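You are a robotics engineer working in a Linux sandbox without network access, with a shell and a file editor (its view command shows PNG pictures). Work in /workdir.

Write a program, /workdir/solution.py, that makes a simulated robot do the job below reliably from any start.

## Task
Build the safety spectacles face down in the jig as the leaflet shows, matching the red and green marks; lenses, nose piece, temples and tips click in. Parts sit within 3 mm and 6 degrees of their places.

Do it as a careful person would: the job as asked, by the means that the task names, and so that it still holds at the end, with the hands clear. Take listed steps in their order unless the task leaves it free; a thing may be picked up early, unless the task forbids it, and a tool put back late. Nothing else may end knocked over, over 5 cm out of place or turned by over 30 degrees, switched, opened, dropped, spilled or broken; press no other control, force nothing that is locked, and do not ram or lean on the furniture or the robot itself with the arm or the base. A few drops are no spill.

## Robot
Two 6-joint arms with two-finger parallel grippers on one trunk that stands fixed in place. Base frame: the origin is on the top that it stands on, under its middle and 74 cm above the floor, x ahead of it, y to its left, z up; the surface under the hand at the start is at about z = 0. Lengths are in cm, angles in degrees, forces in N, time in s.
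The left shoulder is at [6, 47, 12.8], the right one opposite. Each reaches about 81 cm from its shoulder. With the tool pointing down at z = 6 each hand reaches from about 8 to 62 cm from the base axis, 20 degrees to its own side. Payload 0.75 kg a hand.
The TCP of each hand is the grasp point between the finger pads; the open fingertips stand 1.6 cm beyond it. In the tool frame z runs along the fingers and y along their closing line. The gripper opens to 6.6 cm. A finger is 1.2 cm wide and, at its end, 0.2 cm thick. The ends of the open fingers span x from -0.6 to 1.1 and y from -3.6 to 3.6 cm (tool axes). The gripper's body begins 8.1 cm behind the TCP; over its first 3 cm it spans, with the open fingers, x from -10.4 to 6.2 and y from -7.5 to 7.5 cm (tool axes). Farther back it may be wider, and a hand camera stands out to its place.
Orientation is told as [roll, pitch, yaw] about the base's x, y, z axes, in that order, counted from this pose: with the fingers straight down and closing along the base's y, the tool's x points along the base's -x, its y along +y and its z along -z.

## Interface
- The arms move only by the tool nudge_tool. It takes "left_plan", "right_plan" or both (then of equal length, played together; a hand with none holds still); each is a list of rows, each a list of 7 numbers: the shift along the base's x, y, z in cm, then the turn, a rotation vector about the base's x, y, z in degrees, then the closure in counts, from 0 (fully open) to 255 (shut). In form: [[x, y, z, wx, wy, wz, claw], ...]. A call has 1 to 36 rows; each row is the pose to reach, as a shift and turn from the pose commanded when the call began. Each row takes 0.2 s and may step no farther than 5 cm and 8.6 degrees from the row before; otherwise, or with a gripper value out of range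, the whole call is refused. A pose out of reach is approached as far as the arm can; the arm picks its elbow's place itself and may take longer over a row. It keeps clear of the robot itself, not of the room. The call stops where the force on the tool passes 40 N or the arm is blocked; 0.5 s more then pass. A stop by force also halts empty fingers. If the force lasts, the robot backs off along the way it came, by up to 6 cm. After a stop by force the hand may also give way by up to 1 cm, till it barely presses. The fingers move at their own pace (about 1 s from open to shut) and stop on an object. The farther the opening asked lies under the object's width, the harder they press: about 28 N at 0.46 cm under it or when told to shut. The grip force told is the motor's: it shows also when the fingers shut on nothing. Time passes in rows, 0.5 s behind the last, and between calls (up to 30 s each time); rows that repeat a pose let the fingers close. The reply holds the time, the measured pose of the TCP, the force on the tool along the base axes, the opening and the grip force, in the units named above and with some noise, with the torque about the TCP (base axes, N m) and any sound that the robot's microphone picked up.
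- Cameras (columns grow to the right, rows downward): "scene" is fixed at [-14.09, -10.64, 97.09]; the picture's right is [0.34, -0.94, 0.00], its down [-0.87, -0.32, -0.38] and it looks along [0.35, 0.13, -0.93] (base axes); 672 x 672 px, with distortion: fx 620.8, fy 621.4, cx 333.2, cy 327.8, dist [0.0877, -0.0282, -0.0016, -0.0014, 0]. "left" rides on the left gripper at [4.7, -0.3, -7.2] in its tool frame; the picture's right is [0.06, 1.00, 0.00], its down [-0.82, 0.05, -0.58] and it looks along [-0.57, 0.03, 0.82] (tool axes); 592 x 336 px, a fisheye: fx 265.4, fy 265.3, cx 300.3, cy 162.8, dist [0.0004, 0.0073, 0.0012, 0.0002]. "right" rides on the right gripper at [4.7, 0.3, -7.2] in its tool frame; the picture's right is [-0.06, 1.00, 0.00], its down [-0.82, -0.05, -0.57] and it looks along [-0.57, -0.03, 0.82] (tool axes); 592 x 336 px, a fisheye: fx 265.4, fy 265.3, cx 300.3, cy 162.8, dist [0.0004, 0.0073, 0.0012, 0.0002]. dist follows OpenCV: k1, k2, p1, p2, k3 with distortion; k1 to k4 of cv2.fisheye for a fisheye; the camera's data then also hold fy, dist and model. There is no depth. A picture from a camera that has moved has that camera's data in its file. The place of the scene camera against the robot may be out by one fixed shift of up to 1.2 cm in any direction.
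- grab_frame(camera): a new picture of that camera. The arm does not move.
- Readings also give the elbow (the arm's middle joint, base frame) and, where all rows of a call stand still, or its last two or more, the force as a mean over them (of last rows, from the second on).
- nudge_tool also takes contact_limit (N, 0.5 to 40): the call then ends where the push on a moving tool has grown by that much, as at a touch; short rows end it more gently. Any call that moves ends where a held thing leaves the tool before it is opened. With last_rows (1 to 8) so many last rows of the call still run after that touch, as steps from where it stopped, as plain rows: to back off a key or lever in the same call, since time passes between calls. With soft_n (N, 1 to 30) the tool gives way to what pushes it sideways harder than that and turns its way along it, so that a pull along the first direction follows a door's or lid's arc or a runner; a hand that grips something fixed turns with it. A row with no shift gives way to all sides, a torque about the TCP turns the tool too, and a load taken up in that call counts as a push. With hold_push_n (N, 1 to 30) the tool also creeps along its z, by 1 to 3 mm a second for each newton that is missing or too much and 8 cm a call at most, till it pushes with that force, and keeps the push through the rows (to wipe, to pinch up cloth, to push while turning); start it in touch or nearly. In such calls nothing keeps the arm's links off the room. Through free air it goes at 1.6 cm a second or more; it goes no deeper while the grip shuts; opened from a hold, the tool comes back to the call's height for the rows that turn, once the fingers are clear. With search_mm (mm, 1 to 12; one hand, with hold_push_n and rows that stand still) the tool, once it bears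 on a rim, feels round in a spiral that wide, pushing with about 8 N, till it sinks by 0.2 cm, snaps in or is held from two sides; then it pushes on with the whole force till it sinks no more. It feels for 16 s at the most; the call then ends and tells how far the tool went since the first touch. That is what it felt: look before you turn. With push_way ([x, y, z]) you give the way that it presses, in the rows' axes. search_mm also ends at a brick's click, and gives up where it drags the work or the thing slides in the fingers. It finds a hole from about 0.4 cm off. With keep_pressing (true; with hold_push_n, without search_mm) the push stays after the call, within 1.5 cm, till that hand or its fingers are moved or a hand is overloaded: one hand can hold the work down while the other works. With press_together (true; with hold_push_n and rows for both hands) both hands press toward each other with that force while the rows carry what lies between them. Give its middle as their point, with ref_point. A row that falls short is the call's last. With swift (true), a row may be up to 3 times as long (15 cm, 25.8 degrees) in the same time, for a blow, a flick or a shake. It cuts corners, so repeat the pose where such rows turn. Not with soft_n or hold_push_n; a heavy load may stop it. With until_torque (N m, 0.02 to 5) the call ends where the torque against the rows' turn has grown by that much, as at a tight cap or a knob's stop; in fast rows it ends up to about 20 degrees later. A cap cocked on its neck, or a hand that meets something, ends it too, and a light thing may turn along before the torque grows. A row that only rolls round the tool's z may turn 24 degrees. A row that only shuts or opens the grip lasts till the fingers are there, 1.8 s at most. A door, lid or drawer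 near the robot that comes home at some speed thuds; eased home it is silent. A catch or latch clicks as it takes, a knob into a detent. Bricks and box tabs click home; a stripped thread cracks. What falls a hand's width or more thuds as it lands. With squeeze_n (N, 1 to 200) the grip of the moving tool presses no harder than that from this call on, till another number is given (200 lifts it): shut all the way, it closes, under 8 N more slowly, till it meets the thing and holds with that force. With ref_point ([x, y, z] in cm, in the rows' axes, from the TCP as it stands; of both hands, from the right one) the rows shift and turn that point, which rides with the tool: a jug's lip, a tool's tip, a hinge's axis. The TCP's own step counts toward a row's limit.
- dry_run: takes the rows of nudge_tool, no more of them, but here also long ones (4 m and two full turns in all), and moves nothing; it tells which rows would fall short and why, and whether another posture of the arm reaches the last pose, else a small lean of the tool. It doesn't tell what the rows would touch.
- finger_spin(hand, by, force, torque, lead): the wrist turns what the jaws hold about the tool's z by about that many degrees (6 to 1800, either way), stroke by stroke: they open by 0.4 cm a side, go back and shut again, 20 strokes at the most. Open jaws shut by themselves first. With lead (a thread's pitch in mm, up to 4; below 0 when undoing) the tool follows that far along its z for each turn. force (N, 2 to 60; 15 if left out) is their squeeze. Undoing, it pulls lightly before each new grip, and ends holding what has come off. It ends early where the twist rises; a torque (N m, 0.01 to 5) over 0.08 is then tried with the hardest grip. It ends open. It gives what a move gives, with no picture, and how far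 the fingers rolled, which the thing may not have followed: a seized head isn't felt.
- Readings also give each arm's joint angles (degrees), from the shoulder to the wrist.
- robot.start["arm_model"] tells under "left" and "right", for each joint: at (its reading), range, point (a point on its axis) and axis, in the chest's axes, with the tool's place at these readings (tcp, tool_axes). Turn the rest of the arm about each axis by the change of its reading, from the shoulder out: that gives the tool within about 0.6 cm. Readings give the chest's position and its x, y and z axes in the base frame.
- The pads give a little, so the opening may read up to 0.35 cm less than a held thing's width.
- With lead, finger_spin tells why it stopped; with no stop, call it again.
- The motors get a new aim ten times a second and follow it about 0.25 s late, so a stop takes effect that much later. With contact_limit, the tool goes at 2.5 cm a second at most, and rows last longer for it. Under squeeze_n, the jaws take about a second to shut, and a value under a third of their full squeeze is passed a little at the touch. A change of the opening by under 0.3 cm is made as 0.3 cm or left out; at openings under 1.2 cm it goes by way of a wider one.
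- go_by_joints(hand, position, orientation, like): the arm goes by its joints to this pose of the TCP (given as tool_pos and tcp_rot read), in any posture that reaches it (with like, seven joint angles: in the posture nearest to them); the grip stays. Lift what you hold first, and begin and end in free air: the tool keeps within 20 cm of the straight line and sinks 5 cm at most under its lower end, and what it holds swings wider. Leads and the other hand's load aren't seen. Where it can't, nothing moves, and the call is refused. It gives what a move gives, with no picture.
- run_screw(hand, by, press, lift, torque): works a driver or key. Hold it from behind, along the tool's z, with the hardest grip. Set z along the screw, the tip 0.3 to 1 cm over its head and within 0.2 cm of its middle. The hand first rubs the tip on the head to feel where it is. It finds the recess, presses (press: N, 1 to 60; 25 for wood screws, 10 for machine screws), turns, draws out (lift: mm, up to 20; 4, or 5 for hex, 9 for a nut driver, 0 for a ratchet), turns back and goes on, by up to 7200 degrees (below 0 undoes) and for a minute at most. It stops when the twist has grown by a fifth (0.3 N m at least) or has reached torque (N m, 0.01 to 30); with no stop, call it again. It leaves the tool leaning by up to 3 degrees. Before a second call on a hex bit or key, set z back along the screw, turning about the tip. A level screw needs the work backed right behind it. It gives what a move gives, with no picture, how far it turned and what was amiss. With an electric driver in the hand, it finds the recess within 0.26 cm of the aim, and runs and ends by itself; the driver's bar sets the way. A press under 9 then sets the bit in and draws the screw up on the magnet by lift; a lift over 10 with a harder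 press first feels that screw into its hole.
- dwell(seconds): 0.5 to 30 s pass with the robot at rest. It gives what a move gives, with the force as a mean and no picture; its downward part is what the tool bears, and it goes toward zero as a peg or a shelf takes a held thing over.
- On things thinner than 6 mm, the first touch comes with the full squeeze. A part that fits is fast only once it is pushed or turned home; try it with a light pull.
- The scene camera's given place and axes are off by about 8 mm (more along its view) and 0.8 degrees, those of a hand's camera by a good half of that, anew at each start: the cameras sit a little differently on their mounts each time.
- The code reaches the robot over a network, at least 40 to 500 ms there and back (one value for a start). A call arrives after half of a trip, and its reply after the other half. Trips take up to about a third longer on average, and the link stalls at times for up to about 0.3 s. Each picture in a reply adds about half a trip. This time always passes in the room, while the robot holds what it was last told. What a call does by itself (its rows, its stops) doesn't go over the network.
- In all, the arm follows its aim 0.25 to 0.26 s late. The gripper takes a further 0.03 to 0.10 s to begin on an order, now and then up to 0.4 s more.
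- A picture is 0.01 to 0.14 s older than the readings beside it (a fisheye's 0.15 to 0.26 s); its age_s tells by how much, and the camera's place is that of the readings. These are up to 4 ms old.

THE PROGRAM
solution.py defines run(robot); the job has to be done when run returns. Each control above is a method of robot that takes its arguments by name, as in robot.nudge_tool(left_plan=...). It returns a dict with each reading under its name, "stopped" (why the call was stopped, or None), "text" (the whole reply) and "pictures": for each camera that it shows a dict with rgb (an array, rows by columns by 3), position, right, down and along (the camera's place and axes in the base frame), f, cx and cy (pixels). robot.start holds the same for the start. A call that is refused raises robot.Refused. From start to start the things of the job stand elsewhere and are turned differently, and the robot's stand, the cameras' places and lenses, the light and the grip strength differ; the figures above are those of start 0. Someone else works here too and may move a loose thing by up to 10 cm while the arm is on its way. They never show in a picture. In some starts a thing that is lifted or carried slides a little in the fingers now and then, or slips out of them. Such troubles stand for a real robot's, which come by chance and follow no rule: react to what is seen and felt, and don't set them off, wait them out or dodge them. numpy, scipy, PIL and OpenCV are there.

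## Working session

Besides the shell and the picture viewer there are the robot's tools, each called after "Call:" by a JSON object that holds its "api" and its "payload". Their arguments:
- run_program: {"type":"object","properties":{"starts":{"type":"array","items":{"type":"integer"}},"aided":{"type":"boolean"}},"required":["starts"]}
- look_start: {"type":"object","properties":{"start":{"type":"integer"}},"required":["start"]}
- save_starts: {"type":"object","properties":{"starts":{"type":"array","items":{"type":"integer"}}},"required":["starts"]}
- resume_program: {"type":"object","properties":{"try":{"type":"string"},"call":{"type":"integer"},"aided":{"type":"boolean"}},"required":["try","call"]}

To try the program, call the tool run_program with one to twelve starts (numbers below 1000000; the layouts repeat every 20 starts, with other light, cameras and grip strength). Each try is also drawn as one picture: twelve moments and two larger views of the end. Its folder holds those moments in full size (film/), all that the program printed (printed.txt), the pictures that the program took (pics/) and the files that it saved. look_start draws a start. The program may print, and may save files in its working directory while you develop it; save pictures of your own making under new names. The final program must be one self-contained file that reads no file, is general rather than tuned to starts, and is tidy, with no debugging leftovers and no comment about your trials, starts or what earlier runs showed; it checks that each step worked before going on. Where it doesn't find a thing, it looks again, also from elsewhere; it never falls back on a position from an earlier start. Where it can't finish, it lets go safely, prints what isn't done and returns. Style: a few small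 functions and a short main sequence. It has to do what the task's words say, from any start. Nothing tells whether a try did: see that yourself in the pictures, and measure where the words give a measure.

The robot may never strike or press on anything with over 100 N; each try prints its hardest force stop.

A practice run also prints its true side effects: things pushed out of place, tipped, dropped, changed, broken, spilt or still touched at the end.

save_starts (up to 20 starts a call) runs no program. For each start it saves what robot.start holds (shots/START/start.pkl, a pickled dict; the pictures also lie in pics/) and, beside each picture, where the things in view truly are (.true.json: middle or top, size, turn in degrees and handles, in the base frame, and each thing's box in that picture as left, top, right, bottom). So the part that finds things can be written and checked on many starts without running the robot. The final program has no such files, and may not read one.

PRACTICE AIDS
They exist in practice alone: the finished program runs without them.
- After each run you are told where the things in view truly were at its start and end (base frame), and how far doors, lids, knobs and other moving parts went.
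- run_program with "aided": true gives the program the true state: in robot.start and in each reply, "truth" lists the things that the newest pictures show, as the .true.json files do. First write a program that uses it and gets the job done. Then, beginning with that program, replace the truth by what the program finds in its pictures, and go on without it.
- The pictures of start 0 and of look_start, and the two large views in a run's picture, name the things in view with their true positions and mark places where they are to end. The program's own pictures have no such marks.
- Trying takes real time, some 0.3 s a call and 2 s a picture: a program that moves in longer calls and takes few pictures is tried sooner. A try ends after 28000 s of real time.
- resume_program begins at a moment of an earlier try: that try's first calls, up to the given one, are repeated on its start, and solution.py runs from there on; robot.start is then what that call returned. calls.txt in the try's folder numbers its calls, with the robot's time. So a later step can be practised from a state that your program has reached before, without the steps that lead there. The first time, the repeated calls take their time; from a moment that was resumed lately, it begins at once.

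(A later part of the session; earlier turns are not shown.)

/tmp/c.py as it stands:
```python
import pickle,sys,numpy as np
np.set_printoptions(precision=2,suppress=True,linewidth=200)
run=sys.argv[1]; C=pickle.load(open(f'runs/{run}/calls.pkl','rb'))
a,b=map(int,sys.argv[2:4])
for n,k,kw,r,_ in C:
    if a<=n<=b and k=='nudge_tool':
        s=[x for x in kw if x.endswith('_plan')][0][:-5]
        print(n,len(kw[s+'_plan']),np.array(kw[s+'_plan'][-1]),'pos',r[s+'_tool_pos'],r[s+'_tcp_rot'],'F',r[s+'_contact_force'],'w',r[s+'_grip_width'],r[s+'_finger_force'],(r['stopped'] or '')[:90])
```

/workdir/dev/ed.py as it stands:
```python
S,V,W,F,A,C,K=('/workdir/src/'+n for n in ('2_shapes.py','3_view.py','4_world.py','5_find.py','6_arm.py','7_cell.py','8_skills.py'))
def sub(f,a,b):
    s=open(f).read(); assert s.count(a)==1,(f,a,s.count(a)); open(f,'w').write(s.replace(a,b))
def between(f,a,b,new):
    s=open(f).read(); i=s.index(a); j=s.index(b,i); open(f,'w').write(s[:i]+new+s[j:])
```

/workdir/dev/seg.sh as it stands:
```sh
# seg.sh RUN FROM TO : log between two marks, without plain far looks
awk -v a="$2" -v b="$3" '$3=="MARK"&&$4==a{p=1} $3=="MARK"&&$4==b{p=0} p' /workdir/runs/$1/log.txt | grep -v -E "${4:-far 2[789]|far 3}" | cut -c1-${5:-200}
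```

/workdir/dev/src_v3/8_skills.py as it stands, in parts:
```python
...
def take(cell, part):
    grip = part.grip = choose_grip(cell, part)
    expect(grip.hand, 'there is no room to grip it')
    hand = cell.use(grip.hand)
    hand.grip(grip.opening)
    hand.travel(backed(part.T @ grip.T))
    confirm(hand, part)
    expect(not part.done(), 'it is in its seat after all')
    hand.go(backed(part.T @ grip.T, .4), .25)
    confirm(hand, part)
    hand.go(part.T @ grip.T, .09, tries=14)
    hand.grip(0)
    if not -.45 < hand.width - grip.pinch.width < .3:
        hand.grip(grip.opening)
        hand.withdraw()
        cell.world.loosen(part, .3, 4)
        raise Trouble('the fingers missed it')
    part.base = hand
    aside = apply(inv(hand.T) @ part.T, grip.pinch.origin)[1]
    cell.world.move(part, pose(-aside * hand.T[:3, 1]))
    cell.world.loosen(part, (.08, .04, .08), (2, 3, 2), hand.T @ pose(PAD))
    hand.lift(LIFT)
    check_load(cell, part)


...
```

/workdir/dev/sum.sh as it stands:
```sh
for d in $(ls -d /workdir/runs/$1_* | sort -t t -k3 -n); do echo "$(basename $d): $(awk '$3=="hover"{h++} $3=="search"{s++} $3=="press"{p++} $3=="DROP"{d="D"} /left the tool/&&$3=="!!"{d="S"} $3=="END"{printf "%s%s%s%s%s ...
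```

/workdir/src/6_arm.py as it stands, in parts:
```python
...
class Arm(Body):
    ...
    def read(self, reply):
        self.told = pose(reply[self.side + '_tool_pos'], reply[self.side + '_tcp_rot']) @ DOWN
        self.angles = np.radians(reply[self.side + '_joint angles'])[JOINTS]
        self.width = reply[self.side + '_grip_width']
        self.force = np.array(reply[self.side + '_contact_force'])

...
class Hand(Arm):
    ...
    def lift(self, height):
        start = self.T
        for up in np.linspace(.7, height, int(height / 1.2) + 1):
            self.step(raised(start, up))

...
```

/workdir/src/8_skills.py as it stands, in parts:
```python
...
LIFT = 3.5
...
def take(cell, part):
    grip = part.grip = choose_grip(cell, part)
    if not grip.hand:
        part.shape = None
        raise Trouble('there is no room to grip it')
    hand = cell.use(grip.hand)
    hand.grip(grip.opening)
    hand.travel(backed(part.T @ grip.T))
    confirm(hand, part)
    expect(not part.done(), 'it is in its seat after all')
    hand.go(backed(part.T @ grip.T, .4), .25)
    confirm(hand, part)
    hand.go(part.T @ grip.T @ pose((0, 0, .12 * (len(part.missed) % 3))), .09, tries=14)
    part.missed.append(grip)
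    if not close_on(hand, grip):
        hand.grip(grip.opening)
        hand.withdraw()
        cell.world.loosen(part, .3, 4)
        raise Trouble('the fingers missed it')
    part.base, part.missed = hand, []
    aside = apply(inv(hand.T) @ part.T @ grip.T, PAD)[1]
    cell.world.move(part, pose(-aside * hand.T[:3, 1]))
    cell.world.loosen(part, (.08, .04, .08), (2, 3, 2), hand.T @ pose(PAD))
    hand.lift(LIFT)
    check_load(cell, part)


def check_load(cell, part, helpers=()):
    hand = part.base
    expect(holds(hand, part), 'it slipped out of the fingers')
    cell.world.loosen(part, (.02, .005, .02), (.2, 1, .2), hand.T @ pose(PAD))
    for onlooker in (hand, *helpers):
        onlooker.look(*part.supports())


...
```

```bash
cd /workdir; cat > /tmp/e.py <<'E'
exec(open('/workdir/dev/ed.py').read())
sub(K,"    part.base, part.missed = hand, []\n","    part.base = hand\n")
sub(K,"""    hand.lift(LIFT)
    check_load(cell, part)
""","""    hand.lift(LIFT)
    check_load(cell, part)
    part.missed = []
""")
E
python /tmp/e.py; sed -n '/^def close_on/,/^def check_load/p' src/8_skills.py; sh dev/mk.sh
```

```text
def close_on(hand, grip):
    """Shuts the fingers gently, and hard only if they have the part right and it is to go to its seat; True if they have it."""
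    hand.ease()
    hand.grip(0, 10)
    if grip.slide and abs(hand.width - grip.pinch.width) < .6:
        hand.grip(0)
    return (-.55 if grip.slide else -.8) < hand.width - grip.pinch.width < .3


def take(cell, part):
    grip = part.grip = choose_grip(cell, part)
    if not grip.hand:
        part.shape = None
        raise Trouble('there is no room to grip it')
    hand = cell.use(grip.hand)
    hand.grip(grip.opening)
    hand.travel(backed(part.T @ grip.T))
    confirm(hand, part)
    expect(not part.done(), 'it is in its seat after all')
    hand.go(backed(part.T @ grip.T, .4), .25)
    confirm(hand, part)
    hand.go(part.T @ grip.T @ pose((0, 0, .12 * (len(part.missed) % 3))), .09, tries=14)
    part.missed.append(grip)
    if not close_on(hand, grip):
        hand.grip(grip.opening)
        hand.withdraw()
        cell.world.loosen(part, .3, 4)
        raise Trouble('the fingers missed it')
    part.base = hand
    aside = apply(inv(hand.T) @ part.T @ grip.T, PAD)[1]
    cell.world.move(part, pose(-aside * hand.T[:3, 1]))
    cell.world.loosen(part, (.08, .04, .08), (2, 3, 2), hand.T @ pose(PAD))
    hand.lift(LIFT)
    check_load(cell, part)
    part.missed = []


def check_load(cell, part, helpers=()):
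```

Call:
{"api": "run_program", "payload": {"starts": [80,81,83,85,86,87,88,92,95,96,97,98], "aided": true}}

```text
start 80: the program ran to its end; ended at 1265 s after 820 calls; force stops 0; side effects: none; picture: runs/036_start80/film.png
truly, at the start (base frame, cm): frame front middle [22.5, 27.0, 3.0], turned -90.0 degrees; side shield middle [22.1, -15.5, 3.2], turned -90.0 degrees; side shield middle [22.1, -20.5, 3.2], turned -90.0 degrees; red-dot lens middle [32.0, 32.0, 2.8], turned -90.0 degrees; red-band temple middle [31.0, -15.5, 6.2], turned -90.0 degrees; ear tip middle [29.9, -25.5, 4.0], turned -90.0 degrees; green-dot lens middle [32.2, 22.0, 2.8], turned -92.0 degrees; green-band temple middle [31.0, -20.5, 6.2], turned -90.0 degrees; ear tip middle [29.9, -30.5, 4.0], turned -90.0 degrees; nose piece middle [30.6, -38.3, 0.8], turned 94.0 degrees; leaflet middle [51.0, -10.6, 13.3], turned -93.0 degrees; steel test ball middle [44.0, 29.0, 1.2], turned -90.0 degrees
truly, at the end (base frame, cm): frame front middle [26.0, 1.9, 3.6], turned -89.0 degrees; side shield middle [25.5, 9.2, 5.9], turned -92.0 degrees; side shield middle [25.7, -5.3, 5.9], turned -87.0 degrees; red-dot lens middle [25.9, 5.7, 3.5], turned -89.0 degrees; red-band temple middle [26.9, 9.1, 8.9], turned -92.0 degrees; ear tip middle [26.2, -5.3, 15.4], turned -89.0 degrees; green-dot lens middle [26.0, -1.8, 3.5], turned -90.0 degrees; green-band temple middle [27.1, -5.3, 8.9], turned -87.0 degrees; ear tip middle [26.0, 9.2, 15.4], turned -91.0 degrees; nose piece middle [26.0, 2.0, 4.0], turned -91.0 degrees; steel test ball middle [44.0, 29.0, 1.2], turned -90.0 degrees; leaflet middle [51.0, -10.6, 13.3], turned -93.0 degrees
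The spectacles are built.

start 81: the program ran to its end; ended at 1249 s after 807 calls; force stops 0; side effects: none; picture: runs/036_start81/film.png
truly, at the start (base frame, cm): frame front middle [27.5, 32.0, 3.0], turned -90.0 degrees; side shield middle [27.1, -10.5, 3.2], turned -90.0 degrees; side shield middle [27.1, -15.5, 3.2], turned -90.0 degrees; red-dot lens middle [36.9, 36.9, 2.8], turned -90.0 degrees; red-band temple middle [36.0, -10.5, 6.2], turned -90.0 degrees; ear tip middle [34.9, -20.5, 4.0], turned -90.0 degrees; green-dot lens middle [36.8, 29.4, 2.4], turned -101.0 degrees; green-band temple middle [36.0, -15.5, 6.2], turned -90.0 degrees; ear tip middle [34.9, -25.5, 4.0], turned -90.0 degrees; nose piece middle [24.8, -0.4, 1.1], turned 101.0 degrees; leaflet middle [57.1, 9.1, 13.3], turned -78.0 degrees; steel test ball middle [49.0, 34.0, 1.2], turned -90.0 degrees
truly, at the end (base frame, cm): frame front middle [31.0, 6.9, 3.6], turned -90.0 degrees; side shield middle [30.6, 14.1, 5.9], turned -89.0 degrees; side shield middle [30.5, -0.2, 5.9], turned -90.0 degrees; red-dot lens middle [31.0, 10.7, 3.5], turned -90.0 degrees; red-band temple middle [32.0, 14.1, 8.9], turned -88.0 degrees; ear tip middle [31.1, -0.2, 15.4], turned -90.0 degrees; green-dot lens middle [31.0, 3.2, 3.5], turned -90.0 degrees; green-band temple middle [31.9, -0.3, 8.9], turned -90.0 degrees; ear tip middle [31.1, 14.2, 15.4], turned -91.0 degrees; nose piece middle [31.0, 7.0, 4.0], turned -91.0 degrees; steel test ball middle [49.0, 34.0, 1.2], turned -90.0 degrees
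The spectacles are built.

start 83: the program ran to its end; ended at 1371 s after 1043 calls; force stops 0; side effects: none; picture: runs/036_start83/film.png
truly, at the start (base frame, cm): frame front middle [27.5, 27.0, 3.0], turned -90.0 degrees; side shield middle [27.1, -15.5, 3.2], turned -90.0 degrees; side shield middle [27.1, -20.5, 3.2], turned -90.0 degrees; red-dot lens middle [37.0, 31.4, 2.8], turned -99.0 degrees; red-band temple middle [36.0, -15.5, 6.2], turned -90.0 degrees; ear tip middle [34.9, -25.5, 4.0], turned -90.0 degrees; green-dot lens middle [37.0, 22.0, 2.8], turned -90.0 degrees; green-band temple middle [36.0, -20.5, 6.2], turned -90.0 degrees; ear tip middle [34.9, -30.5, 4.0], turned -90.0 degrees; nose piece middle [34.0, -34.7, 1.0], turned 94.0 degrees; leaflet middle [58.1, -8.0, 13.3], turned -101.0 degrees; steel test ball middle [49.0, 29.0, 1.2], turned -90.0 degrees
truly, at the end (base frame, cm): frame front middle [31.0, 1.9, 3.6], turned -89.0 degrees; side shield middle [30.5, 9.2, 5.9], turned -90.0 degrees; side shield middle [30.7, -5.3, 5.9], turned -86.0 degrees; red-dot lens middle [31.0, 5.7, 3.5], turned -89.0 degrees; red-band temple middle [31.9, 9.1, 8.9], turned -92.0 degrees; ear tip middle [31.2, -5.3, 15.4], turned -86.0 degrees; green-dot lens middle [31.0, -1.8, 3.5], turned -89.0 degrees; green-band temple middle [32.1, -5.3, 8.9], turned -86.0 degrees; ear tip middle [31.1, 9.2, 15.4], turned -92.0 degrees; nose piece middle [31.1, 1.9, 4.0], turned -90.0 degrees; steel test ball middle [49.0, 29.0, 1.2], turned -90.0 degrees
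The spectacles are built.

start 85: the program ran to its end; ended at 1458 s after 855 calls; force stops 0; side effects: none; picture: runs/036_start85/film.png
truly, at the start (base frame, cm): frame front middle [17.5, 32.0, 3.0], turned -90.0 degrees; side shield middle [17.1, -10.5, 3.2], turned -90.0 degrees; side shield middle [17.1, -15.5, 3.2], turned -90.0 degrees; red-dot lens middle [27.0, 36.3, 2.8], turned -89.0 degrees; red-band temple middle [26.0, -10.5, 6.2], turned -90.0 degrees; ear tip middle [24.9, -20.5, 4.0], turned -90.0 degrees; green-dot lens middle [27.2, 28.4, 2.7], turned -84.0 degrees; green-band temple middle [26.0, -15.5, 6.2], turned -90.0 degrees; ear tip middle [24.9, -25.5, 4.0], turned -90.0 degrees; nose piece middle [15.4, -4.2, 1.2], turned -42.0 degrees; leaflet middle [47.4, 3.4, 13.3], turned -103.0 degrees; steel test ball middle [39.0, 34.0, 1.2], turned -90.0 degrees
truly, at the end (base frame, cm): frame front middle [21.0, 7.0, 3.6], turned -89.0 degrees; side shield middle [20.5, 14.2, 5.9], turned -91.0 degrees; side shield middle [20.7, -0.2, 5.9], turned -89.0 degrees; red-dot lens middle [21.0, 10.7, 3.5], turned -89.0 degrees; red-band temple middle [21.9, 14.2, 8.9], turned -89.0 degrees; ear tip middle [21.2, -0.2, 15.4], turned -90.0 degrees; green-dot lens middle [21.0, 3.2, 3.5], turned -89.0 degrees; green-band temple middle [22.1, -0.2, 8.9], turned -89.0 degrees; ear tip middle [21.0, 14.2, 15.4], turned -90.0 degrees; nose piece middle [21.0, 7.0, 4.0], turned -89.0 degrees; steel test ball middle [39.0, 34.0, 1.2], turned -90.0 degrees
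The spectacles are built.

start 86: the program ran to its end; ended at 1624 s after 893 calls; force stops 1, the hardest at 40 N; side effects: none; picture: runs/036_start86/film.png
truly, at the start (base frame, cm): frame front middle [17.5, 17.0, 3.0], turned -90.0 degrees; side shield middle [17.1, -25.5, 3.2], turned -90.0 degrees; side shield middle [17.1, -30.5, 3.2], turned -90.0 degrees; red-dot lens middle [26.6, 22.4, 2.8], turned -88.0 degrees; red-band temple middle [26.0, -25.5, 6.2], turned -90.0 degrees; ear tip middle [24.9, -35.5, 4.0], turned -90.0 degrees; green-dot lens middle [26.9, 13.4, 2.7], turned -93.0 degrees; green-band temple middle [26.0, -30.5, 6.2], turned -90.0 degrees; ear tip middle [24.9, -40.5, 4.0], turned -90.0 degrees; nose piece middle [14.0, -19.9, 1.1], turned 115.0 degrees; steel test ball middle [39.0, 19.0, 1.2], turned -90.0 degrees
truly, at the end (base frame, cm): frame front middle [21.0, -8.0, 3.6], turned -91.0 degrees; side shield middle [20.7, -0.9, 5.9], turned -90.0 degrees; side shield middle [20.5, -15.2, 5.9], turned -93.0 degrees; red-dot lens middle [21.0, -4.3, 3.5], turned -90.0 degrees; red-band temple middle [22.1, -0.9, 8.9], turned -91.0 degrees; ear tip middle [21.1, -15.2, 15.4], turned -91.0 degrees; green-dot lens middle [21.0, -11.8, 3.5], turned -91.0 degrees; green-band temple middle [21.9, -15.3, 8.9], turned -91.0 degrees; ear tip middle [21.2, -0.8, 15.4], turned -93.0 degrees; nose piece middle [21.0, -8.0, 4.0], turned -90.0 degrees; steel test ball middle [39.0, 19.0, 1.2], turned -90.0 degrees; leaflet middle [48.0, -11.7, 13.3], turned -94.0 degrees
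red side ear tip: the fingers missed it
The spectacles are built.

start 87: the program ran to its end; ended at 2014 s after 1242 calls; force stops 1, the hardest at 40 N; side effects: none; picture: runs/036_start87/film.png
truly, at the start (base frame, cm): frame front middle [27.5, 32.0, 3.0], turned -90.0 degrees; side shield middle [27.1, -10.5, 3.2], turned -90.0 degrees; side shield middle [27.1, -15.5, 3.2], turned -90.0 degrees; red-dot lens middle [37.0, 37.0, 2.8], turned -90.0 degrees; red-band temple middle [36.0, -10.5, 6.2], turned -90.0 degrees; ear tip middle [34.9, -20.5, 4.0], turned -90.0 degrees; green-dot lens middle [36.3, 28.3, 2.7], turned -94.0 degrees; green-band temple middle [36.0, -15.5, 6.2], turned -90.0 degrees; ear tip middle [34.9, -25.5, 4.0], turned -90.0 degrees; nose piece middle [36.7, 1.9, 1.0], turned -170.0 degrees; leaflet middle [54.8, -3.0, 13.3], turned -75.0 degrees; steel test ball middle [49.0, 34.0, 1.2], turned -90.0 degrees
truly, at the end (base frame, cm): frame front middle [31.0, 6.9, 3.6], turned -89.0 degrees; side shield middle [30.5, 14.1, 5.9], turned -90.0 degrees; side shield middle [30.7, -0.2, 5.9], turned -89.0 degrees; red-dot lens middle [30.9, 10.7, 3.5], turned -89.0 degrees; red-band temple middle [31.9, 14.2, 8.9], turned -90.0 degrees; ear tip middle [31.2, -0.3, 15.4], turned -87.0 degrees; green-dot lens middle [31.0, 3.2, 3.5], turned -89.0 degrees; green-band temple middle [32.1, -0.2, 8.9], turned -88.0 degrees; ear tip middle [31.0, 14.1, 15.4], turned -89.0 degrees; nose piece middle [31.0, 6.9, 4.0], turned -89.0 degrees; steel test ball middle [49.0, 34.0, 1.2], turned -90.0 degrees
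red temple: it has turned in the fingers
red temple: the fingers missed it
red temple: the fingers missed it
red temple: the fingers missed it
red temple: the fingers missed it
red temple: the fingers missed it
red temple: the fingers missed it
red temple: it has turned in the fingers
red temple: the fingers missed it
The spectacles are built.

start 88: the program ran to its end; ended at 1575 s after 841 calls; force stops 0; side effects: none; picture: runs/036_start88/film.png
truly, at the start (base frame, cm): frame front middle [27.5, 22.0, 3.0], turned -90.0 degrees; side shield middle [27.1, -20.5, 3.2], turned -90.0 degrees; side shield middle [27.1, -25.5, 3.2], turned -90.0 degrees; red-dot lens middle [37.0, 27.0, 2.8], turned -90.0 degrees; red-band temple middle [36.0, -20.5, 6.2], turned -90.0 degrees; ear tip middle [34.9, -30.5, 4.0], turned -90.0 degrees; green-dot lens middle [37.2, 20.0, 2.3], turned -93.0 degrees; green-band temple middle [36.0, -25.5, 6.2], turned -90.0 degrees; ear tip middle [34.9, -35.5, 4.0], turned -90.0 degrees; nose piece middle [38.2, -14.6, 0.8], turned 92.0 degrees; leaflet middle [56.8, -13.7, 13.3], turned -106.0 degrees; steel test ball middle [49.0, 24.0, 1.2], turned -90.0 degrees
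truly, at the end (base frame, cm): frame front middle [30.9, -3.1, 3.6], turned -90.0 degrees; side shield middle [30.5, 4.1, 5.9], turned -88.0 degrees; side shield middle [30.6, -10.2, 5.9], turned -90.0 degrees; red-dot lens middle [30.9, 0.7, 3.5], turned -90.0 degrees; red-band temple middle [31.9, 4.1, 8.9], turned -88.0 degrees; ear tip middle [31.1, -10.2, 15.4], turned -90.0 degrees; green-dot lens middle [31.0, -6.8, 3.5], turned -90.0 degrees; green-band temple middle [32.0, -10.3, 8.9], turned -90.0 degrees; ear tip middle [31.1, 4.1, 15.4], turned -89.0 degrees; nose piece middle [31.0, -3.0, 4.0], turned -91.0 degrees; steel test ball middle [49.0, 24.0, 1.2], turned -90.0 degrees
The spectacles are built.

start 92: the program ran to its end; ended at 1491 s after 969 calls; force stops 1, the hardest at 52 N; side effects: none; picture: runs/036_start92/film.png
truly, at the start (base frame, cm): frame front middle [17.5, 27.0, 3.0], turned -90.0 degrees; side shield middle [17.1, -15.5, 3.2], turned -90.0 degrees; side shield middle [17.1, -20.5, 3.2], turned -90.0 degrees; red-dot lens middle [27.0, 32.0, 2.8], turned -90.0 degrees; red-band temple middle [26.0, -15.5, 6.2], turned -90.0 degrees; ear tip middle [24.9, -25.5, 4.0], turned -90.0 degrees; green-dot lens middle [26.5, 22.5, 2.8], turned -88.0 degrees; green-band temple middle [26.0, -20.5, 6.2], turned -90.0 degrees; ear tip middle [24.9, -30.5, 4.0], turned -90.0 degrees; nose piece middle [8.6, 4.8, 0.8], turned -158.0 degrees; leaflet middle [46.2, -6.9, 13.3], turned -106.0 degrees; steel test ball middle [39.0, 29.0, 1.2], turned -90.0 degrees
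truly, at the end (base frame, cm): frame front middle [21.0, 2.0, 3.6], turned -91.0 degrees; side shield middle [20.7, 9.2, 5.9], turned -91.0 degrees; side shield middle [20.5, -5.2, 5.9], turned -91.0 degrees; red-dot lens middle [21.1, 5.7, 3.5], turned -91.0 degrees; red-band temple middle [22.1, 9.1, 8.9], turned -91.0 degrees; ear tip middle [21.1, -5.2, 15.4], turned -92.0 degrees; green-dot lens middle [21.0, -1.8, 3.5], turned -91.0 degrees; green-band temple middle [21.9, -5.3, 8.9], turned -91.0 degrees; ear tip middle [21.2, 9.2, 15.4], turned -91.0 degrees; nose piece middle [21.1, 2.0, 4.0], turned -91.0 degrees; steel test ball middle [39.0, 29.0, 1.2], turned -90.0 degrees
red side shield: it is not where it was
green side ear tip: it is not where it was
red side ear tip: it slipped out of the fingers
The spectacles are built.

start 95: the program ran to its end; ended at 2477 s after 1697 calls; force stops 0; side effects: none; picture: runs/036_start95/film.png
truly, at the start (base frame, cm): frame front middle [27.5, 32.0, 3.0], turned -90.0 degrees; side shield middle [27.1, -10.5, 3.2], turned -90.0 degrees; side shield middle [27.1, -15.5, 3.2], turned -90.0 degrees; red-dot lens middle [36.2, 35.8, 2.7], turned -91.0 degrees; red-band temple middle [36.0, -10.5, 6.2], turned -90.0 degrees; ear tip middle [34.9, -20.5, 4.0], turned -90.0 degrees; green-dot lens middle [36.6, 28.4, 2.7], turned -89.0 degrees; green-band temple middle [36.0, -15.5, 6.2], turned -90.0 degrees; ear tip middle [34.9, -25.5, 4.0], turned -90.0 degrees; nose piece middle [15.7, 7.7, 0.8], turned -101.0 degrees; leaflet middle [57.6, 4.1, 13.3], turned -100.0 degrees; steel test ball middle [49.0, 34.0, 1.2], turned -90.0 degrees
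truly, at the end (base frame, cm): frame front middle [31.0, 6.9, 3.6], turned -89.0 degrees; side shield middle [30.5, 14.1, 5.9], turned -89.0 degrees; side shield middle [30.7, -0.2, 5.9], turned -90.0 degrees; red-dot lens middle [30.9, 10.7, 3.5], turned -88.0 degrees; red-band temple middle [31.9, 14.2, 8.9], turned -89.0 degrees; ear tip middle [31.2, -0.2, 15.4], turned -91.0 degrees; green-dot lens middle [31.0, 3.2, 3.5], turned -90.0 degrees; green-band temple middle [32.1, -0.2, 8.9], turned -90.0 degrees; ear tip middle [31.0, 14.1, 15.4], turned -89.0 degrees; nose piece middle [31.0, 6.9, 4.0], turned -89.0 degrees; steel test ball middle [49.0, 34.0, 1.2], turned -90.0 degrees
frame: it slipped out of the fingers
frame: it slipped out of the fingers
red temple: it has turned in the fingers
red temple: it slipped out of the fingers
The spectacles are built.

start 96: the program ran to its end; ended at 6810 s after 6554 calls; force stops 22, the hardest at 50 N; side effects: sp temple red is still touched; picture: runs/036_start96/film.png
truly, at the start (base frame, cm): frame front middle [22.5, 32.0, 3.0], turned -90.0 degrees; side shield middle [22.1, -10.5, 3.2], turned -90.0 degrees; side shield middle [22.1, -15.5, 3.2], turned -90.0 degrees; red-dot lens middle [31.6, 36.4, 2.8], turned -88.0 degrees; red-band temple middle [31.0, -10.5, 6.2], turned -90.0 degrees; ear tip middle [29.9, -20.5, 4.0], turned -90.0 degrees; green-dot lens middle [31.7, 30.0, 2.3], turned -90.0 degrees; green-band temple middle [31.0, -15.5, 6.2], turned -90.0 degrees; ear tip middle [29.9, -25.5, 4.0], turned -90.0 degrees; nose piece middle [37.2, -1.2, 0.8], turned 80.0 degrees; steel test ball middle [44.0, 34.0, 1.2], turned -90.0 degrees; leaflet middle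 [52.6, -3.1, 13.3], turned -90.0 degrees
truly, at the end (base frame, cm): frame front middle [31.9, 4.1, 4.3], turned -152.0 degrees; side shield middle [22.1, -10.5, 3.2], turned -90.0 degrees; side shield middle [22.1, -15.5, 3.2], turned -90.0 degrees; red-dot lens middle [35.0, 5.9, 3.1], turned -152.0 degrees; red-band temple middle [31.7, 42.2, 28.6], turned -20.0 degrees; ear tip middle [29.9, -20.5, 4.0], turned -90.0 degrees; green-dot lens middle [28.7, 2.6, 5.5], turned -152.0 degrees; green-band temple middle [27.2, -3.6, 3.7], turned -152.0 degrees; ear tip middle [29.9, -25.5, 4.0], turned -90.0 degrees; nose piece middle [32.0, 3.7, 4.0], turned -153.0 degrees; steel test ball middle [44.0, 34.0, 1.2], turned -90.0 degrees
green temple: it has turned in the fingers
solution.py:1683: UserWarning: Gimbal lock detected. Setting third angle to zero since it is not possible to uniquely determine all angles.
  log(' ', f.__name__, *show, *state_of(a), *([np.array(a[-1])] if f.__name__ in ('examine',) else []), *(['inhand', rel(a[1].T @ a[1].grip.T, a[1].grip.hand), 'grip', gtext(a[1].grip)] if f.__name__ == 'take' else []))
green temple: it slipped out of the fingers
red temple: it does not go in
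red temple: it does not go in
red temple: it does not go in
red temple: it does not go in
red temple: it does not go in
red temple: it does not go in
red temple: it does not go in
red temple: it does not go in
red temple: it does not go in
red temple: it does not go in
red temple: it does not go in
red temple: it does not go in
red temple: there is no free place to lay it down
Not done: frame, green temple, red temple, green side shield, red side shield, red side ear tip, green side ear tip

start 97: the program ran to its end; ended at 1349 s after 867 calls; force stops 0; side effects: none; picture: runs/036_start97/film.png
truly, at the start (base frame, cm): frame front middle [27.5, 32.0, 3.0], turned -90.0 degrees; side shield middle [27.1, -10.5, 3.2], turned -90.0 degrees; side shield middle [27.1, -15.5, 3.2], turned -90.0 degrees; red-dot lens middle [37.5, 36.0, 2.8], turned -90.0 degrees; red-band temple middle [36.0, -10.5, 6.2], turned -90.0 degrees; ear tip middle [34.9, -20.5, 4.0], turned -90.0 degrees; green-dot lens middle [37.0, 27.0, 2.8], turned -90.0 degrees; green-band temple middle [36.0, -15.5, 6.2], turned -90.0 degrees; ear tip middle [34.9, -25.5, 4.0], turned -90.0 degrees; nose piece middle [21.6, 0.7, 0.8], turned 146.0 degrees; leaflet middle [59.3, -0.9, 13.3], turned -75.0 degrees; steel test ball middle [49.0, 34.0, 1.2], turned -90.0 degrees
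truly, at the end (base frame, cm): frame front middle [30.9, 6.9, 3.6], turned -90.0 degrees; side shield middle [30.5, 14.1, 5.9], turned -89.0 degrees; side shield middle [30.6, -0.2, 5.9], turned -90.0 degrees; red-dot lens middle [30.9, 10.7, 3.5], turned -90.0 degrees; red-band temple middle [31.9, 14.1, 8.9], turned -90.0 degrees; ear tip middle [31.1, -0.3, 15.4], turned -89.0 degrees; green-dot lens middle [31.0, 3.2, 3.5], turned -90.0 degrees; green-band temple middle [32.0, -0.3, 8.9], turned -90.0 degrees; ear tip middle [31.0, 14.1, 15.4], turned -90.0 degrees; nose piece middle [31.0, 7.0, 4.0], turned -90.0 degrees; steel test ball middle [49.0, 34.0, 1.2], turned -90.0 degrees
The spectacles are built.

start 98: the program ran to its end; ended at 1331 s after 912 calls; force stops 0; side effects: none; picture: runs/036_start98/film.png
truly, at the start (base frame, cm): frame front middle [22.5, 27.0, 3.0], turned -90.0 degrees; side shield middle [22.1, -15.5, 3.2], turned -90.0 degrees; side shield middle [22.1, -20.5, 3.2], turned -90.0 degrees; red-dot lens middle [32.0, 32.0, 2.8], turned -90.0 degrees; red-band temple middle [31.0, -15.5, 6.2], turned -90.0 degrees; ear tip middle [29.9, -25.5, 4.0], turned -90.0 degrees; green-dot lens middle [31.9, 22.1, 2.8], turned -90.0 degrees; green-band temple middle [31.0, -20.5, 6.2], turned -90.0 degrees; ear tip middle [29.9, -30.5, 4.0], turned -90.0 degrees; nose piece middle [38.1, -27.1, 0.8], turned -112.0 degrees; leaflet middle [53.1, -7.5, 13.3], turned -86.0 degrees; steel test ball middle [44.0, 29.0, 1.2], turned -90.0 degrees
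truly, at the end (base frame, cm): frame front middle [26.0, 2.0, 3.6], turned -91.0 degrees; side shield middle [25.7, 9.1, 5.9], turned -92.0 degrees; side shield middle [25.5, -5.3, 5.9], turned -89.0 degrees; red-dot lens middle [26.0, 5.7, 3.5], turned -90.0 degrees; red-band temple middle [27.1, 9.1, 8.9], turned -92.0 degrees; ear tip middle [26.1, -5.2, 15.4], turned -91.0 degrees; green-dot lens middle [26.0, -1.8, 3.5], turned -90.0 degrees; green-band temple middle [26.9, -5.3, 8.9], turned -89.0 degrees; ear tip middle [26.2, 9.1, 15.4], turned -89.0 degrees; nose piece middle [26.1, 2.0, 4.0], turned -90.0 degrees; steel test ball middle [44.0, 29.0, 1.2], turned -90.0 degrees
frame: it slipped out of the fingers
The spectacles are built.
```

```bash
cd /workdir; sh dev/sum.sh 036 | cut -c1-420; grep -h '!!' runs/036_start{86,87,92}/log.txt | grep -v -E 'snap|click' | cut -c1-160
```

```text
036_start80: fra+@120 redlen+@276 grelen+@426 nospie+@565 gretem+@665 redtem+@793 greshi+@911 redshi+@1022 redtip+@1148 gretip+@1244 
036_start81: fra+@114 redlen+@263 grelen+@413 nospie+@574 redtem+@684 gretem+@768 greshi+@885 redshi+@998 redtip+@1116 gretip+@1222 
036_start83: fra+@111 redlen+@271 grelen+@408 nospie+2@586 gretem+@683 redtem+@812 greshi+3@1002 redshi+@1114 redtip+2@1259 gretip+@1349 
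036_start85: fra+@124 redlen+@308 grelen+@455 nospie+@606 gretem+@724 redtem+@838 greshi+@961 redshi+@1149 redtip+2@1304 gretip+@1426 
036_start86: fra+@125 redlen+@305 grelen+@482 nospie-@615 nospie+@758 gretem+2@898 redtem+@1022 greshi+@1158 redshi+@1283 redtip-@1354 redtip+@1471 gretip+@1594 
036_start87: fra+@122 redlen+@276 grelen+@427 nospie-@544 nospie+@700 gretem+@823 redtem-@906 redtem-@946 redtem-@1022 redtem-@1040 redtem-@1056 redtem-@1075 redtem-@1123 redtem-@1147 redtem-@1215 redtem-@1266 redtem-@1344 redtem+@1458 greshi+@1610 redshi+@1733 redtip+2@1886 gretip+@1990 
036_start88: fra+@146 redlen+@351 grelen+@544 nospie+@738 gretem+@859 redtem+@980 greshi+@1121 redshi+@1261 redtip+@1416 gretip+@1547 
036_start92: fra+@111 redlen+@249 grelen+@394 nospie+@555 gretem+@666 redtem+@774 greshi+@878 redshi-@906 redshi+2@1086 gretip-@1130 redtip-S@1152 redtip-@1201 redtip+@1346 gretip+@1467 
036_start95: fra-S@67 fra-S@134 fra+@244 redlen+@406 grelen+@560 nospie+@707 gretem+@818 redtem-6@1130 redtem-@1175 fra+@1283 redtem-10S@1830 redtem+2@1978 greshi+@2110 redshi+@2204 redtip+@2338 gretip+@2451 
036_start96: fra+@116 redlen+@262 grelen+@403 nospie+@547 gretem-6@810 gretem-@878 fra+@967 gretem-@1056 gretem-4S@1265 redtem-12@1718 redtem-12@2183 redtem-12@2614 redtem-12@3080 redtem-12s1@3513 redtem-12s2@3925 redtem-12s3@4362 redtem-12s5@4806 redtem-12s4@5265 redtem-12s9@5750 redtem-12s9@6278 redtem-12s9@6753 
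036_start97: fra+2@142 redlen+@308 grelen+@466 nospie+@588 gretem+@698 redtem+@832 greshi+@985 redshi+@1092 redtip+@1211 gretip+@1321 
036_start98: fra-S@60 fra+@162 redlen+@301 grelen+@431 nospie+@551 gretem+@648 redtem+@754 greshi+@894 fra+@966 redshi+@1082 redtip+@1205 gretip+@1311 
 740  1370    !! None stopped in row 2 (right hand): the force on the tool passed its limit at 40 N (the readings are from after the stop); the commanded pose i
 243   391    !! None stopped in row 1 (left hand): the force on the tool passed its limit at 40 N (the readings are from after the stop); the commanded pose is
 765  1148    !! None stopped in row 2 (right hand): the force on the tool passed its limit at 52 N (the readings are from after the stop); the commanded pose i
 767  1152    !! None stopped in row 4 (right hand): the held thing left the tool; the commanded pose is now the measured one
```

```bash
cd /workdir; sh dev/seg.sh 036_start96 gretem0 gretem1 'zzz' 230 | head -60
```

```text
 344   547 MARK gretem0
 353   577    look 106 r 0.2s ben:0.90 fra:1.00 gretem:1.00  |gretem moved [ 0.04 -0.08  0.02  0.31 -0.33  0.1 ]
 355   578    look 107 r 0.2s ben:0.93 gretem:1.00  |gretem moved [ 0.04 -0.01 -0.07  0.   -0.01  0.04]
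 359   582    go True 4 [-0.03  0.06 -0.   -0.11  0.02  0.11] [ 0.  0. -2.]
 365   588    look 108 r 0.2s ben:0.92 gretem:0.85  |gretem moved [ 0.05  0.01  0.23  0.23 -0.55  0.51] |fra moved [-0.05  0.07  0.27  0.08 -0.1  -0.07]
 365   588   take gretem [  4.15 -15.1    0.84   0.41  -0.01   0.53] (err [-0.1  -0.08 -0.11] tilt 1 yaw -90.0 z 9.9) inhand [-0.17 -0.    0.12  0.02  0.19  0.66] grip right direct w0.39 open 1.8 [  0.3   0.    3.1   0.  -35.    0
 371   610   face l True far 25 az 82 el 37
 375   612    look 109 r 0.4s ben:0.99 fra:0.93 gretem:0.91 redshi:0.37  |gretem moved [ 0.01  0.01  0.    0.13 -0.14 -0.05] |fra moved [ 0.07  0.02 -0.18 -0.16  0.05 -0.03]
 376   612    look 110 l 0.5s ben:0.98 fra:0.94 gretem:0.84  |gretem moved [-0.03 -0.08 -0.22  0.13  0.63 -0.  ] |fra moved [-0.   -0.07 -0.2   0.1  -0.19 -0.05]
 382   619     sink 5 off [-0.08  0.01 -0.01] F [2. 2. 1.] lead [0.   0.03 0.53]
 385   621     sink 2 off [-0.05 -0.08 -0.04] F [-2. -7. -0.] lead [0.1  0.33 0.6 ]
 386   621    look 111 r 0.4s ben:0.98 fra:0.95 gretem:0.94 redshi:0.57  |gretem moved [ 0.03  0.   -0.    0.04 -0.46 -0.07] |fra moved [ 0.   -0.02 -0.12 -0.03  0.06 -0.  ]
 387   621    look 112 l 0.5s ben:0.95 fra:0.91 gretem:0.80 redshi:0.55  |gretem moved [-0.03 -0.01 -0.    0.01  0.5   0.07] |fra moved [ 0.   -0.01 -0.01 -0.01 -0.02  0.02]
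 396   629     sink 9 off [-0.01 -0.06 -0.08] F [1. 4. 2.] lead [-0.15  0.1   0.64]
 396   629   hover gretem [-0.03 -0.11  0.99  0.1   0.25 -0.12] (err [-0.08 -0.13  0.13] tilt 0 yaw -91.0 z 9.8)
 404   636     sink 8 off [-0.01 -0.02  0.01] F [1. 2. 3.] lead [-0.02 -0.1  -0.52]
 413   643     sink 9 off [ 0.07  0.05 -0.01] F [ 1.  2. 10.] lead [-0.63 -0.24 -1.6 ]
 413   643   plug r w0.37 gretem [ 0.05  0.01 -0.51  1.57 -0.9   0.05] (err [-0.01 -0.06 -0.57] tilt 1 yaw -90.0 z 9.0)
 419   647    look 113 r 1.3s ben:0.97 fra:0.92 gretem:0.64 redshi:0.45  |gretem moved [ 0.01  0.02 -0.    0.45 -0.28 -0.22] |fra moved [-0.04 -0.09  0.11  0.05 -0.1  -0.47]
 420   647    look 114 l 0.5s ben:0.96 fra:0.93 gretem:0.76  |gretem moved [ 0.04 -0.01 -0.01 -0.03 -0.81 -0.04] |fra moved [-0.02 -0.01 -0.01  0.   -0.05  0.01]
 428   655     sink 7 off [-0.   -0.02  0.01] F [-0.  2.  3.] lead [-0.01 -0.37 -2.54]
 431   658     sink 2 off [ 0.02 -0.12  0.02] F [-2. -7. -1.] lead [-0.2   0.11 -2.12]
 432   658    look 115 r 1.5s ben:0.98 fra:0.94 gretem:0.71 redshi:0.52  |gretem moved [ 0.04 -0.01  0.04 -0.09 -0.45 -0.15] |fra moved [ 0.02  0.02 -0.05  0.03 -0.01  0.01]
 433   658    look 116 l 1.6s ben:0.96 fra:0.93 gretem:0.71 redshi:0.53  |gretem moved [-0.02 -0.    0.01 -0.02 -0.22 -0.04] |fra moved [-0.   -0.   -0.   -0.01 -0.03 -0.  ]
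 441   668     sink 8 off [0.01 0.07 0.01] F [0. 4. 1.] lead [-0.18 -0.29 -2.21]
 441   668   hover gretem [-0.01  0.02  1.08 -0.71 -0.57 -0.02] (err [-0.   -0.03 -0.58] tilt 1 yaw -91.0 z 10.6)
 448   673     sink 7 off [-0.01  0.02  0.01] F [ 0. -0.  2.] lead [ 0.02  0.1  -0.3 ]
 453   677     sink 5 off [0.01 0.02 0.01] F [1. 2. 2.] lead [-0.04 -0.06 -0.38]
 453   677   plug r w0.35 gretem [-0.01 -0.03 -0.49 -0.19 -0.74 -0.12] (err [-0.01 -0.04 -0.55] tilt 1 yaw -91.0 z 9.0)
 459   681    look 117 r 0.9s ben:0.99 fra:0.92 gretem:0.87 redshi:0.31  |gretem moved [ 0.24 -0.    0.5   0.07 -0.79  0.02] |fra moved [-0.04  0.03  0.09 -0.03 -0.09  0.13]
 460   681    look 118 l 1.2s ben:0.98 fra:0.93 gretem:0.90  |gretem moved [-0.18  0.01  0.3  -0.17 -0.57  0.  ] |fra moved [-0.01  0.01  0.    0.   -0.02  0.05]
 468   690     sink 7 off [ 0.03  0.04 -0.03] F [-0.  0.  2.] lead [-0.09 -0.32 -2.71]
 470   692     sink 1 off [ 0.05 -0.29 -0.1 ] F [-1. -7. -1.] lead [-0.23  0.14 -2.25]
 471   692    look 119 r 0.5s ben:0.99 fra:0.93 gretem:0.87  |gretem moved [ 0.01 -0.01 -0.11 -0.15 -0.73 -0.39] |fra moved [ 0.03 -0.04 -0.11 -0.01 -0.06  0.07]
 472   692    look 120 l 0.5s ben:0.97 fra:0.93 gretem:0.85 redshi:0.31  |gretem moved [-0.04  0.01 -0.01  0.02  0.46 -0.02] |fra moved [-0.02  0.01 -0.01  0.02  0.03 -0.02]
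 485   703     sink 13 off [-0.04  0.02 -0.  ] F [0. 4. 1.] lead [-0.16 -0.25 -2.35]
 485   703   hover gretem [-0.06  0.04  1.07 -0.58 -0.21 -0.17] (err [ 0.02 -0.02  0.11] tilt 1 yaw -90.0 z 9.9)
 493   710     sink 8 off [ 0.05 -0.1  -0.12] F [0. 2. 3.] lead [-0.05  0.02 -0.28]
 502   717     sink 9 off [ 0.1   0.06 -0.04] F [ 2.  2. 10.] lead [-0.79 -0.17 -1.37]
 502   717   plug r w0.37 gretem [ 0.08  0.08 -0.54  0.88 -1.33 -0.32] (err [ 0.04 -0.03 -0.6 ] tilt 2 yaw -90.0 z 9.0)
 508   721    look 121 r 1.4s ben:0.97 fra:0.96 gretem:0.78 redshi:0.46  |gretem moved [ 0.42  0.01  0.49  0.31 -4.28  0.06] |fra moved [ 0.08  0.04  0.1  -0.09 -0.06  0.41]
 509   721    look 122 l 1.1s ben:0.98 fra:0.95 gretem:0.75  |gretem moved [-0.19  0.01  0.46 -0.19  2.47 -0.08] |fra moved [ 0.    0.01 -0.   -0.01  0.01  0.01]
 516   729     sink 6 off [ 0.04 -0.02 -0.03] F [0. 2. 2.] lead [-0.09 -0.41 -2.63]
 519   732     sink 2 off [-0.01 -0.07 -0.03] F [-2. -7.  0.] lead [-0.22  0.01 -2.19]
 520   732    look 123 r 0.5s ben:0.97 fra:0.94 gretem:0.76 redshi:0.58  |gretem moved [-0.01 -0.   -0.01 -0.08  0.02 -0.02] |fra moved [-0.01  0.03 -0.09  0.11  0.01 -0.03]
 521   732    look 124 l 1.6s ben:0.95 fra:0.94 gretem:0.56 redshi:0.32  |gretem moved [-0.01  0.   -0.01 -0.   -0.32 -0.04] |fra moved [-0.    0.   -0.01  0.01 -0.01  0.  ]
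 530   741     sink 9 off [-0.03 -0.08  0.02] F [2. 2. 1.] lead [-0.19 -0.25 -2.26]
 530   741   hover gretem [-0.06 -0.2   1.09 -0.48 -0.24 -0.33] (err [ 0.07 -0.07  0.33] tilt 1 yaw -90.0 z 9.7)
 537   747     sink 7 off [-0.01  0.    0.  ] F [1. 2. 2.] lead [-0.07 -0.13 -0.29]
 557   763     sink 20 off [0.17 0.11 0.13] F [ 5.  6. 31.] lead [-1.54 -1.03 -3.53]
 557   763   plug r w0.35 gretem [ 0.14 -0.01 -0.37  3.23 -3.37  0.08] (err [-0.13 -0.14 -0.35] tilt 3 yaw -90.0 z 9.0)
 565   769    look 125 r 2.1s ben:1.00 fra:0.83 redlen:0.52 gretem:0.92  |gretem moved [ 0.19 -0.    0.38 -0.08 -4.96 -0.02] |fra moved [ 0.29 -0.5   0.39 -0.57 -8.53 -3.26]
 566   769    look 126 l 1.6s ben:0.98 fra:0.91 gretem:0.31 redshi:0.45  |gretem moved [-0.    0.01 -0.14  0.09  5.12 -0.16] |fra moved [-0.01  0.01 -0.   -0.08 -0.33 -0.07]
 570   776     sink 3 off [-0.17 -0.01 -0.06] F [1. 1. 2.] lead [-0.07 -0.35 -2.54]
 573   779     sink 3 off [-0.01  0.04 -0.04] F [0. 0. 2.] lead [-0.08 -0.45 -2.63]
 574   779    look 127 r 0.5s ben:1.00 fra:0.87 gretem:0.90  |gretem moved [ 0.01 -0.    0.   -0.05 -0.09 -0.03] |fra moved [ 0.03 -0.03  0.02 -0.13 -0.5  -0.03]
 575   779    look 128 l 1.7s ben:0.90 fra:0.92 gretem:0.23  |gretem moved [-0.   -0.   -0.01 -0.01  0.   -0.01] |fra moved [-0.   -0.   -0.01 -0.01 -0.03 -0.  ]
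 583   788     sink 8 off [ 0.02 -0.01  0.01] F [0. 1. 2.] lead [-0.17 -0.41 -2.66]
 583   788   hover gretem [-0.08 -0.06  1.08 -0.29  0.54  0.07] (err [ 0.65 -0.15 -0.03] tilt 15 yaw -93.0 z 10.6)
 588   792     sink 5 off [0.05 0.06 0.15] F [-1.  3.  7.] lead [-0.   -0.15 -0.19]
```

```bash
cd /workdir; python /tmp/c.py 036_start96 359 364; python /tmp/c.py 036_start96 402 416; python /tmp/c.py 036_start96 448 456;  python /tmp/c.py 036_start96 552 562
```

```text
359 1 [  0.09   0.36   0.22   0.83  -0.38   0.27 185.  ] pos [30.54, -15.76, 4.69] [-1.4, -33.6, 2.1] F [0.1, 0.4, -2.5] w 1.84 0.0 
360 4 [  0.   0.   0.   0.   0.   0. 255.] pos [30.72, -15.66, 4.87] [-0.9, -33.9, 1.8] F [0.3, -1.0, -0.2] w 0.37 8.1 
361 4 [  0.   0.   0.   0.   0.   0. 255.] pos [30.73, -15.66, 4.89] [-0.9, -34.0, 1.8] F [0.6, -0.9, 0.0] w 0.37 7.9 
362 1 [  0.1   -0.01   0.89   0.03  -0.14  -0.13 255.  ] pos [30.65, -15.74, 5.47] [-1.0, -33.9, 1.9] F [-0.5, -0.6, -3.7] w 0.35 7.6 
363 1 [  0.09   0.09   1.53   0.11  -0.1   -0.04 255.  ] pos [30.73, -15.49, 7.0] [-1.1, -33.9, 2.1] F [-0.5, 0.3, -4.0] w 0.35 7.3 
364 1 [  0.04  -0.02   1.53   0.19  -0.05  -0.01 255.  ] pos [30.71, -15.49, 8.48] [-0.5, -34.1, 1.7] F [0.3, -0.3, -4.1] w 0.35 6.6 
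402 1 [ -0.    -0.04  -0.13   0.     0.     0.   255.  ] pos [26.69, -0.3, 7.99] [-1.1, -34.5, 1.7] F [-0.1, 0.7, 2.1] w 0.35 6.8 
403 1 [ -0.01  -0.04  -0.13   0.     0.     0.   255.  ] pos [26.69, -0.36, 7.83] [-1.1, -34.5, 1.6] F [0.8, 1.6, 1.9] w 0.35 7.8 
404 1 [ -0.02  -0.03  -0.12   0.     0.     0.   255.  ] pos [26.66, -0.41, 7.72] [-1.1, -34.5, 1.7] F [1.0, 1.9, 2.8] w 0.35 7.3 
405 1 [  0.01   0.02  -0.25   0.     0.     0.   255.  ] pos [26.66, -0.42, 7.52] [-1.0, -34.5, 1.6] F [0.3, 2.0, 1.6] w 0.35 7.3 
406 1 [  0.01   0.02  -0.25   0.     0.     0.   255.  ] pos [26.69, -0.4, 7.4] [-0.9, -34.6, 1.6] F [-0.1, 0.1, 3.8] w 0.35 7.2 
407 1 [ -0.03  -0.01  -0.25   0.     0.     0.   255.  ] pos [26.78, -0.39, 7.35] [-0.8, -34.9, 1.7] F [-0.9, 1.4, 6.6] w 0.35 7.4 
408 1 [ -0.07  -0.02  -0.25   0.     0.     0.   255.  ] pos [26.82, -0.38, 7.32] [-0.7, -35.1, 1.7] F [-0.4, 1.5, 7.3] w 0.37 7.4 
409 1 [ -0.1   -0.03  -0.25   0.     0.     0.   255.  ] pos [26.85, -0.37, 7.24] [-0.4, -35.3, 1.4] F [0.3, 0.5, 9.7] w 0.37 8.5 
410 1 [ -0.12  -0.04  -0.25   0.     0.     0.   255.  ] pos [26.86, -0.41, 7.1] [-0.2, -35.5, 1.2] F [1.4, 2.3, 10.0] w 0.37 8.1 
411 1 [ -0.13  -0.03  -0.25   0.     0.     0.   255.  ] pos [26.8, -0.38, 7.0] [-0.1, -35.5, 1.0] F [2.6, 1.4, 9.7] w 0.37 7.8 
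412 1 [ -0.1   -0.05  -0.25   0.     0.     0.   255.  ] pos [26.72, -0.44, 6.81] [0.0, -35.5, 1.1] F [0.8, 1.9, 11.0] w 0.39 8.0 
413 1 [ -0.06  -0.03  -0.08   0.     0.     0.   255.  ] pos [26.66, -0.44, 6.73] [0.0, -35.5, 1.1] F [1.3, 1.9, 9.9] w 0.37 7.6 
414 1 [  0.53   0.2    1.35   0.     0.     0.   255.  ] pos [26.57, -0.53, 6.74] [-1.1, -34.8, 1.9] F [0.2, -4.2, 0.0] w 0.35 7.1 
415 1 [ -0.16   0.14   1.51   1.05   0.1   -0.02 255.  ] pos [26.53, -0.53, 7.06] [-1.5, -34.3, 1.8] F [0.1, -1.6, -1.7] w 0.37 8.0 
416 1 [  0.05   0.11   1.6    0.43  -0.57   0.37 255.  ] pos [26.47, -0.61, 7.48] [-2.4, -34.5, 2.5] F [0.2, -0.7, -2.8] w 0.37 7.1 
448 1 [ -0.01  -0.02  -0.12   0.     0.     0.   255.  ] pos [26.54, -0.36, 7.74] [-2.6, -33.6, 2.4] F [0.0, -0.4, 1.9] w 0.35 7.8 
449 1 [  0.01  -0.02  -0.25   0.     0.     0.   255.  ] pos [26.57, -0.27, 7.54] [-2.4, -33.6, 2.4] F [-0.5, 0.7, 2.2] w 0.35 7.1 
450 1 [ -0.01  -0.06  -0.25   0.     0.     0.   255.  ] pos [26.59, -0.28, 7.4] [-2.3, -33.7, 2.3] F [0.2, 1.8, 1.7] w 0.35 7.7 
451 1 [ -0.02  -0.06  -0.25   0.     0.     0.   255.  ] pos [26.56, -0.4, 7.01] [-2.3, -33.7, 2.3] F [-0.4, 2.0, 2.5] w 0.35 7.6 
452 1 [ -0.01  -0.02  -0.25   0.     0.     0.   255.  ] pos [26.56, -0.39, 6.81] [-2.3, -33.7, 2.2] F [0.1, 1.2, 2.2] w 0.35 6.7 
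453 1 [ -0.01  -0.03  -0.05   0.     0.     0.   255.  ] pos [26.56, -0.4, 6.77] [-2.3, -33.7, 2.3] F [0.9, 2.2, 2.3] w 0.35 7.3 
454 1 [  0.04   0.06   0.38   0.     0.     0.   255.  ] pos [26.57, -0.42, 6.77] [-2.5, -33.9, 2.6] F [-1.1, -2.3, 2.0] w 0.35 7.4 
455 1 [ -0.07   0.19   1.93   1.39  -0.28   0.12 255.  ] pos [26.52, -0.48, 6.77] [-2.9, -33.9, 2.9] F [2.9, 5.0, -3.7] w 0.37 7.9 
456 1 [  0.07   0.05   1.73   0.33   0.02  -0.1  255.  ] pos [26.38, -0.52, 8.15] [-3.8, -33.6, 3.4] F [-0.7, -0.3, -3.6] w 0.37 7.1 
552 1 [ -0.09  -0.07  -0.16   0.     0.     0.   255.  ] pos [26.73, -0.44, 5.38] [1.2, -32.3, 1.7] F [4.9, 7.2, 21.6] w 0.35 7.3 
553 1 [ -0.08  -0.07  -0.19   0.     0.     0.   255.  ] pos [26.71, -0.46, 5.38] [1.5, -32.5, 1.5] F [5.1, 9.0, 23.8] w 0.35 7.4 
554 1 [ -0.08  -0.07  -0.19   0.     0.     0.   255.  ] pos [26.7, -0.47, 5.38] [1.6, -32.5, 1.5] F [4.9, 6.0, 23.6] w 0.35 7.3 
555 1 [ -0.07  -0.06  -0.19   0.     0.     0.   255.  ] pos [26.7, -0.48, 5.37] [1.8, -32.7, 1.4] F [5.5, 7.1, 27.4] w 0.35 6.9 
556 1 [ -0.08  -0.06  -0.19   0.     0.     0.   255.  ] pos [26.69, -0.49, 5.37] [1.9, -32.8, 1.3] F [4.6, 6.1, 28.9] w 0.35 7.8 
557 1 [ -0.07  -0.06  -0.18   0.     0.     0.   255.  ] pos [26.7, -0.52, 5.31] [2.1, -33.0, 1.2] F [4.9, 6.3, 30.6] w 0.35 7.4 
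558 2 [  1.     0.67   2.3    0.     0.     0.   255.  ] pos [26.67, -0.47, 5.38] [0.1, -31.5, 2.5] F [3.7, -0.3, 8.4] w 0.35 7.5 
559 1 [ -0.21   0.11   1.14   0.67   0.31  -0.1  255.  ] pos [26.53, -0.55, 5.47] [-0.2, -30.7, 2.1] F [6.1, 3.3, -1.7] w 0.39 8.4 
560 1 [  0.11   0.14   1.63   0.36  -0.8    0.61 255.  ] pos [26.3, -0.61, 5.65] [-1.3, -30.5, 3.0] F [2.6, 5.2, -4.4] w 0.44 10.4 
561 2 [  0.42   0.12   2.39   1.26  -0.94   0.2  255.  ] pos [26.3, -0.84, 6.94] [-2.5, -30.7, 4.2] F [-0.8, -0.7, -3.5] w 0.35 6.8 
562 2 [  0.37   0.22   2.08   1.6   -0.66  -0.06 255.  ] pos [26.76, -0.55, 9.08] [-0.6, -31.4, 3.1] F [-0.2, 0.1, -3.4] w 0.35 7.5 
```

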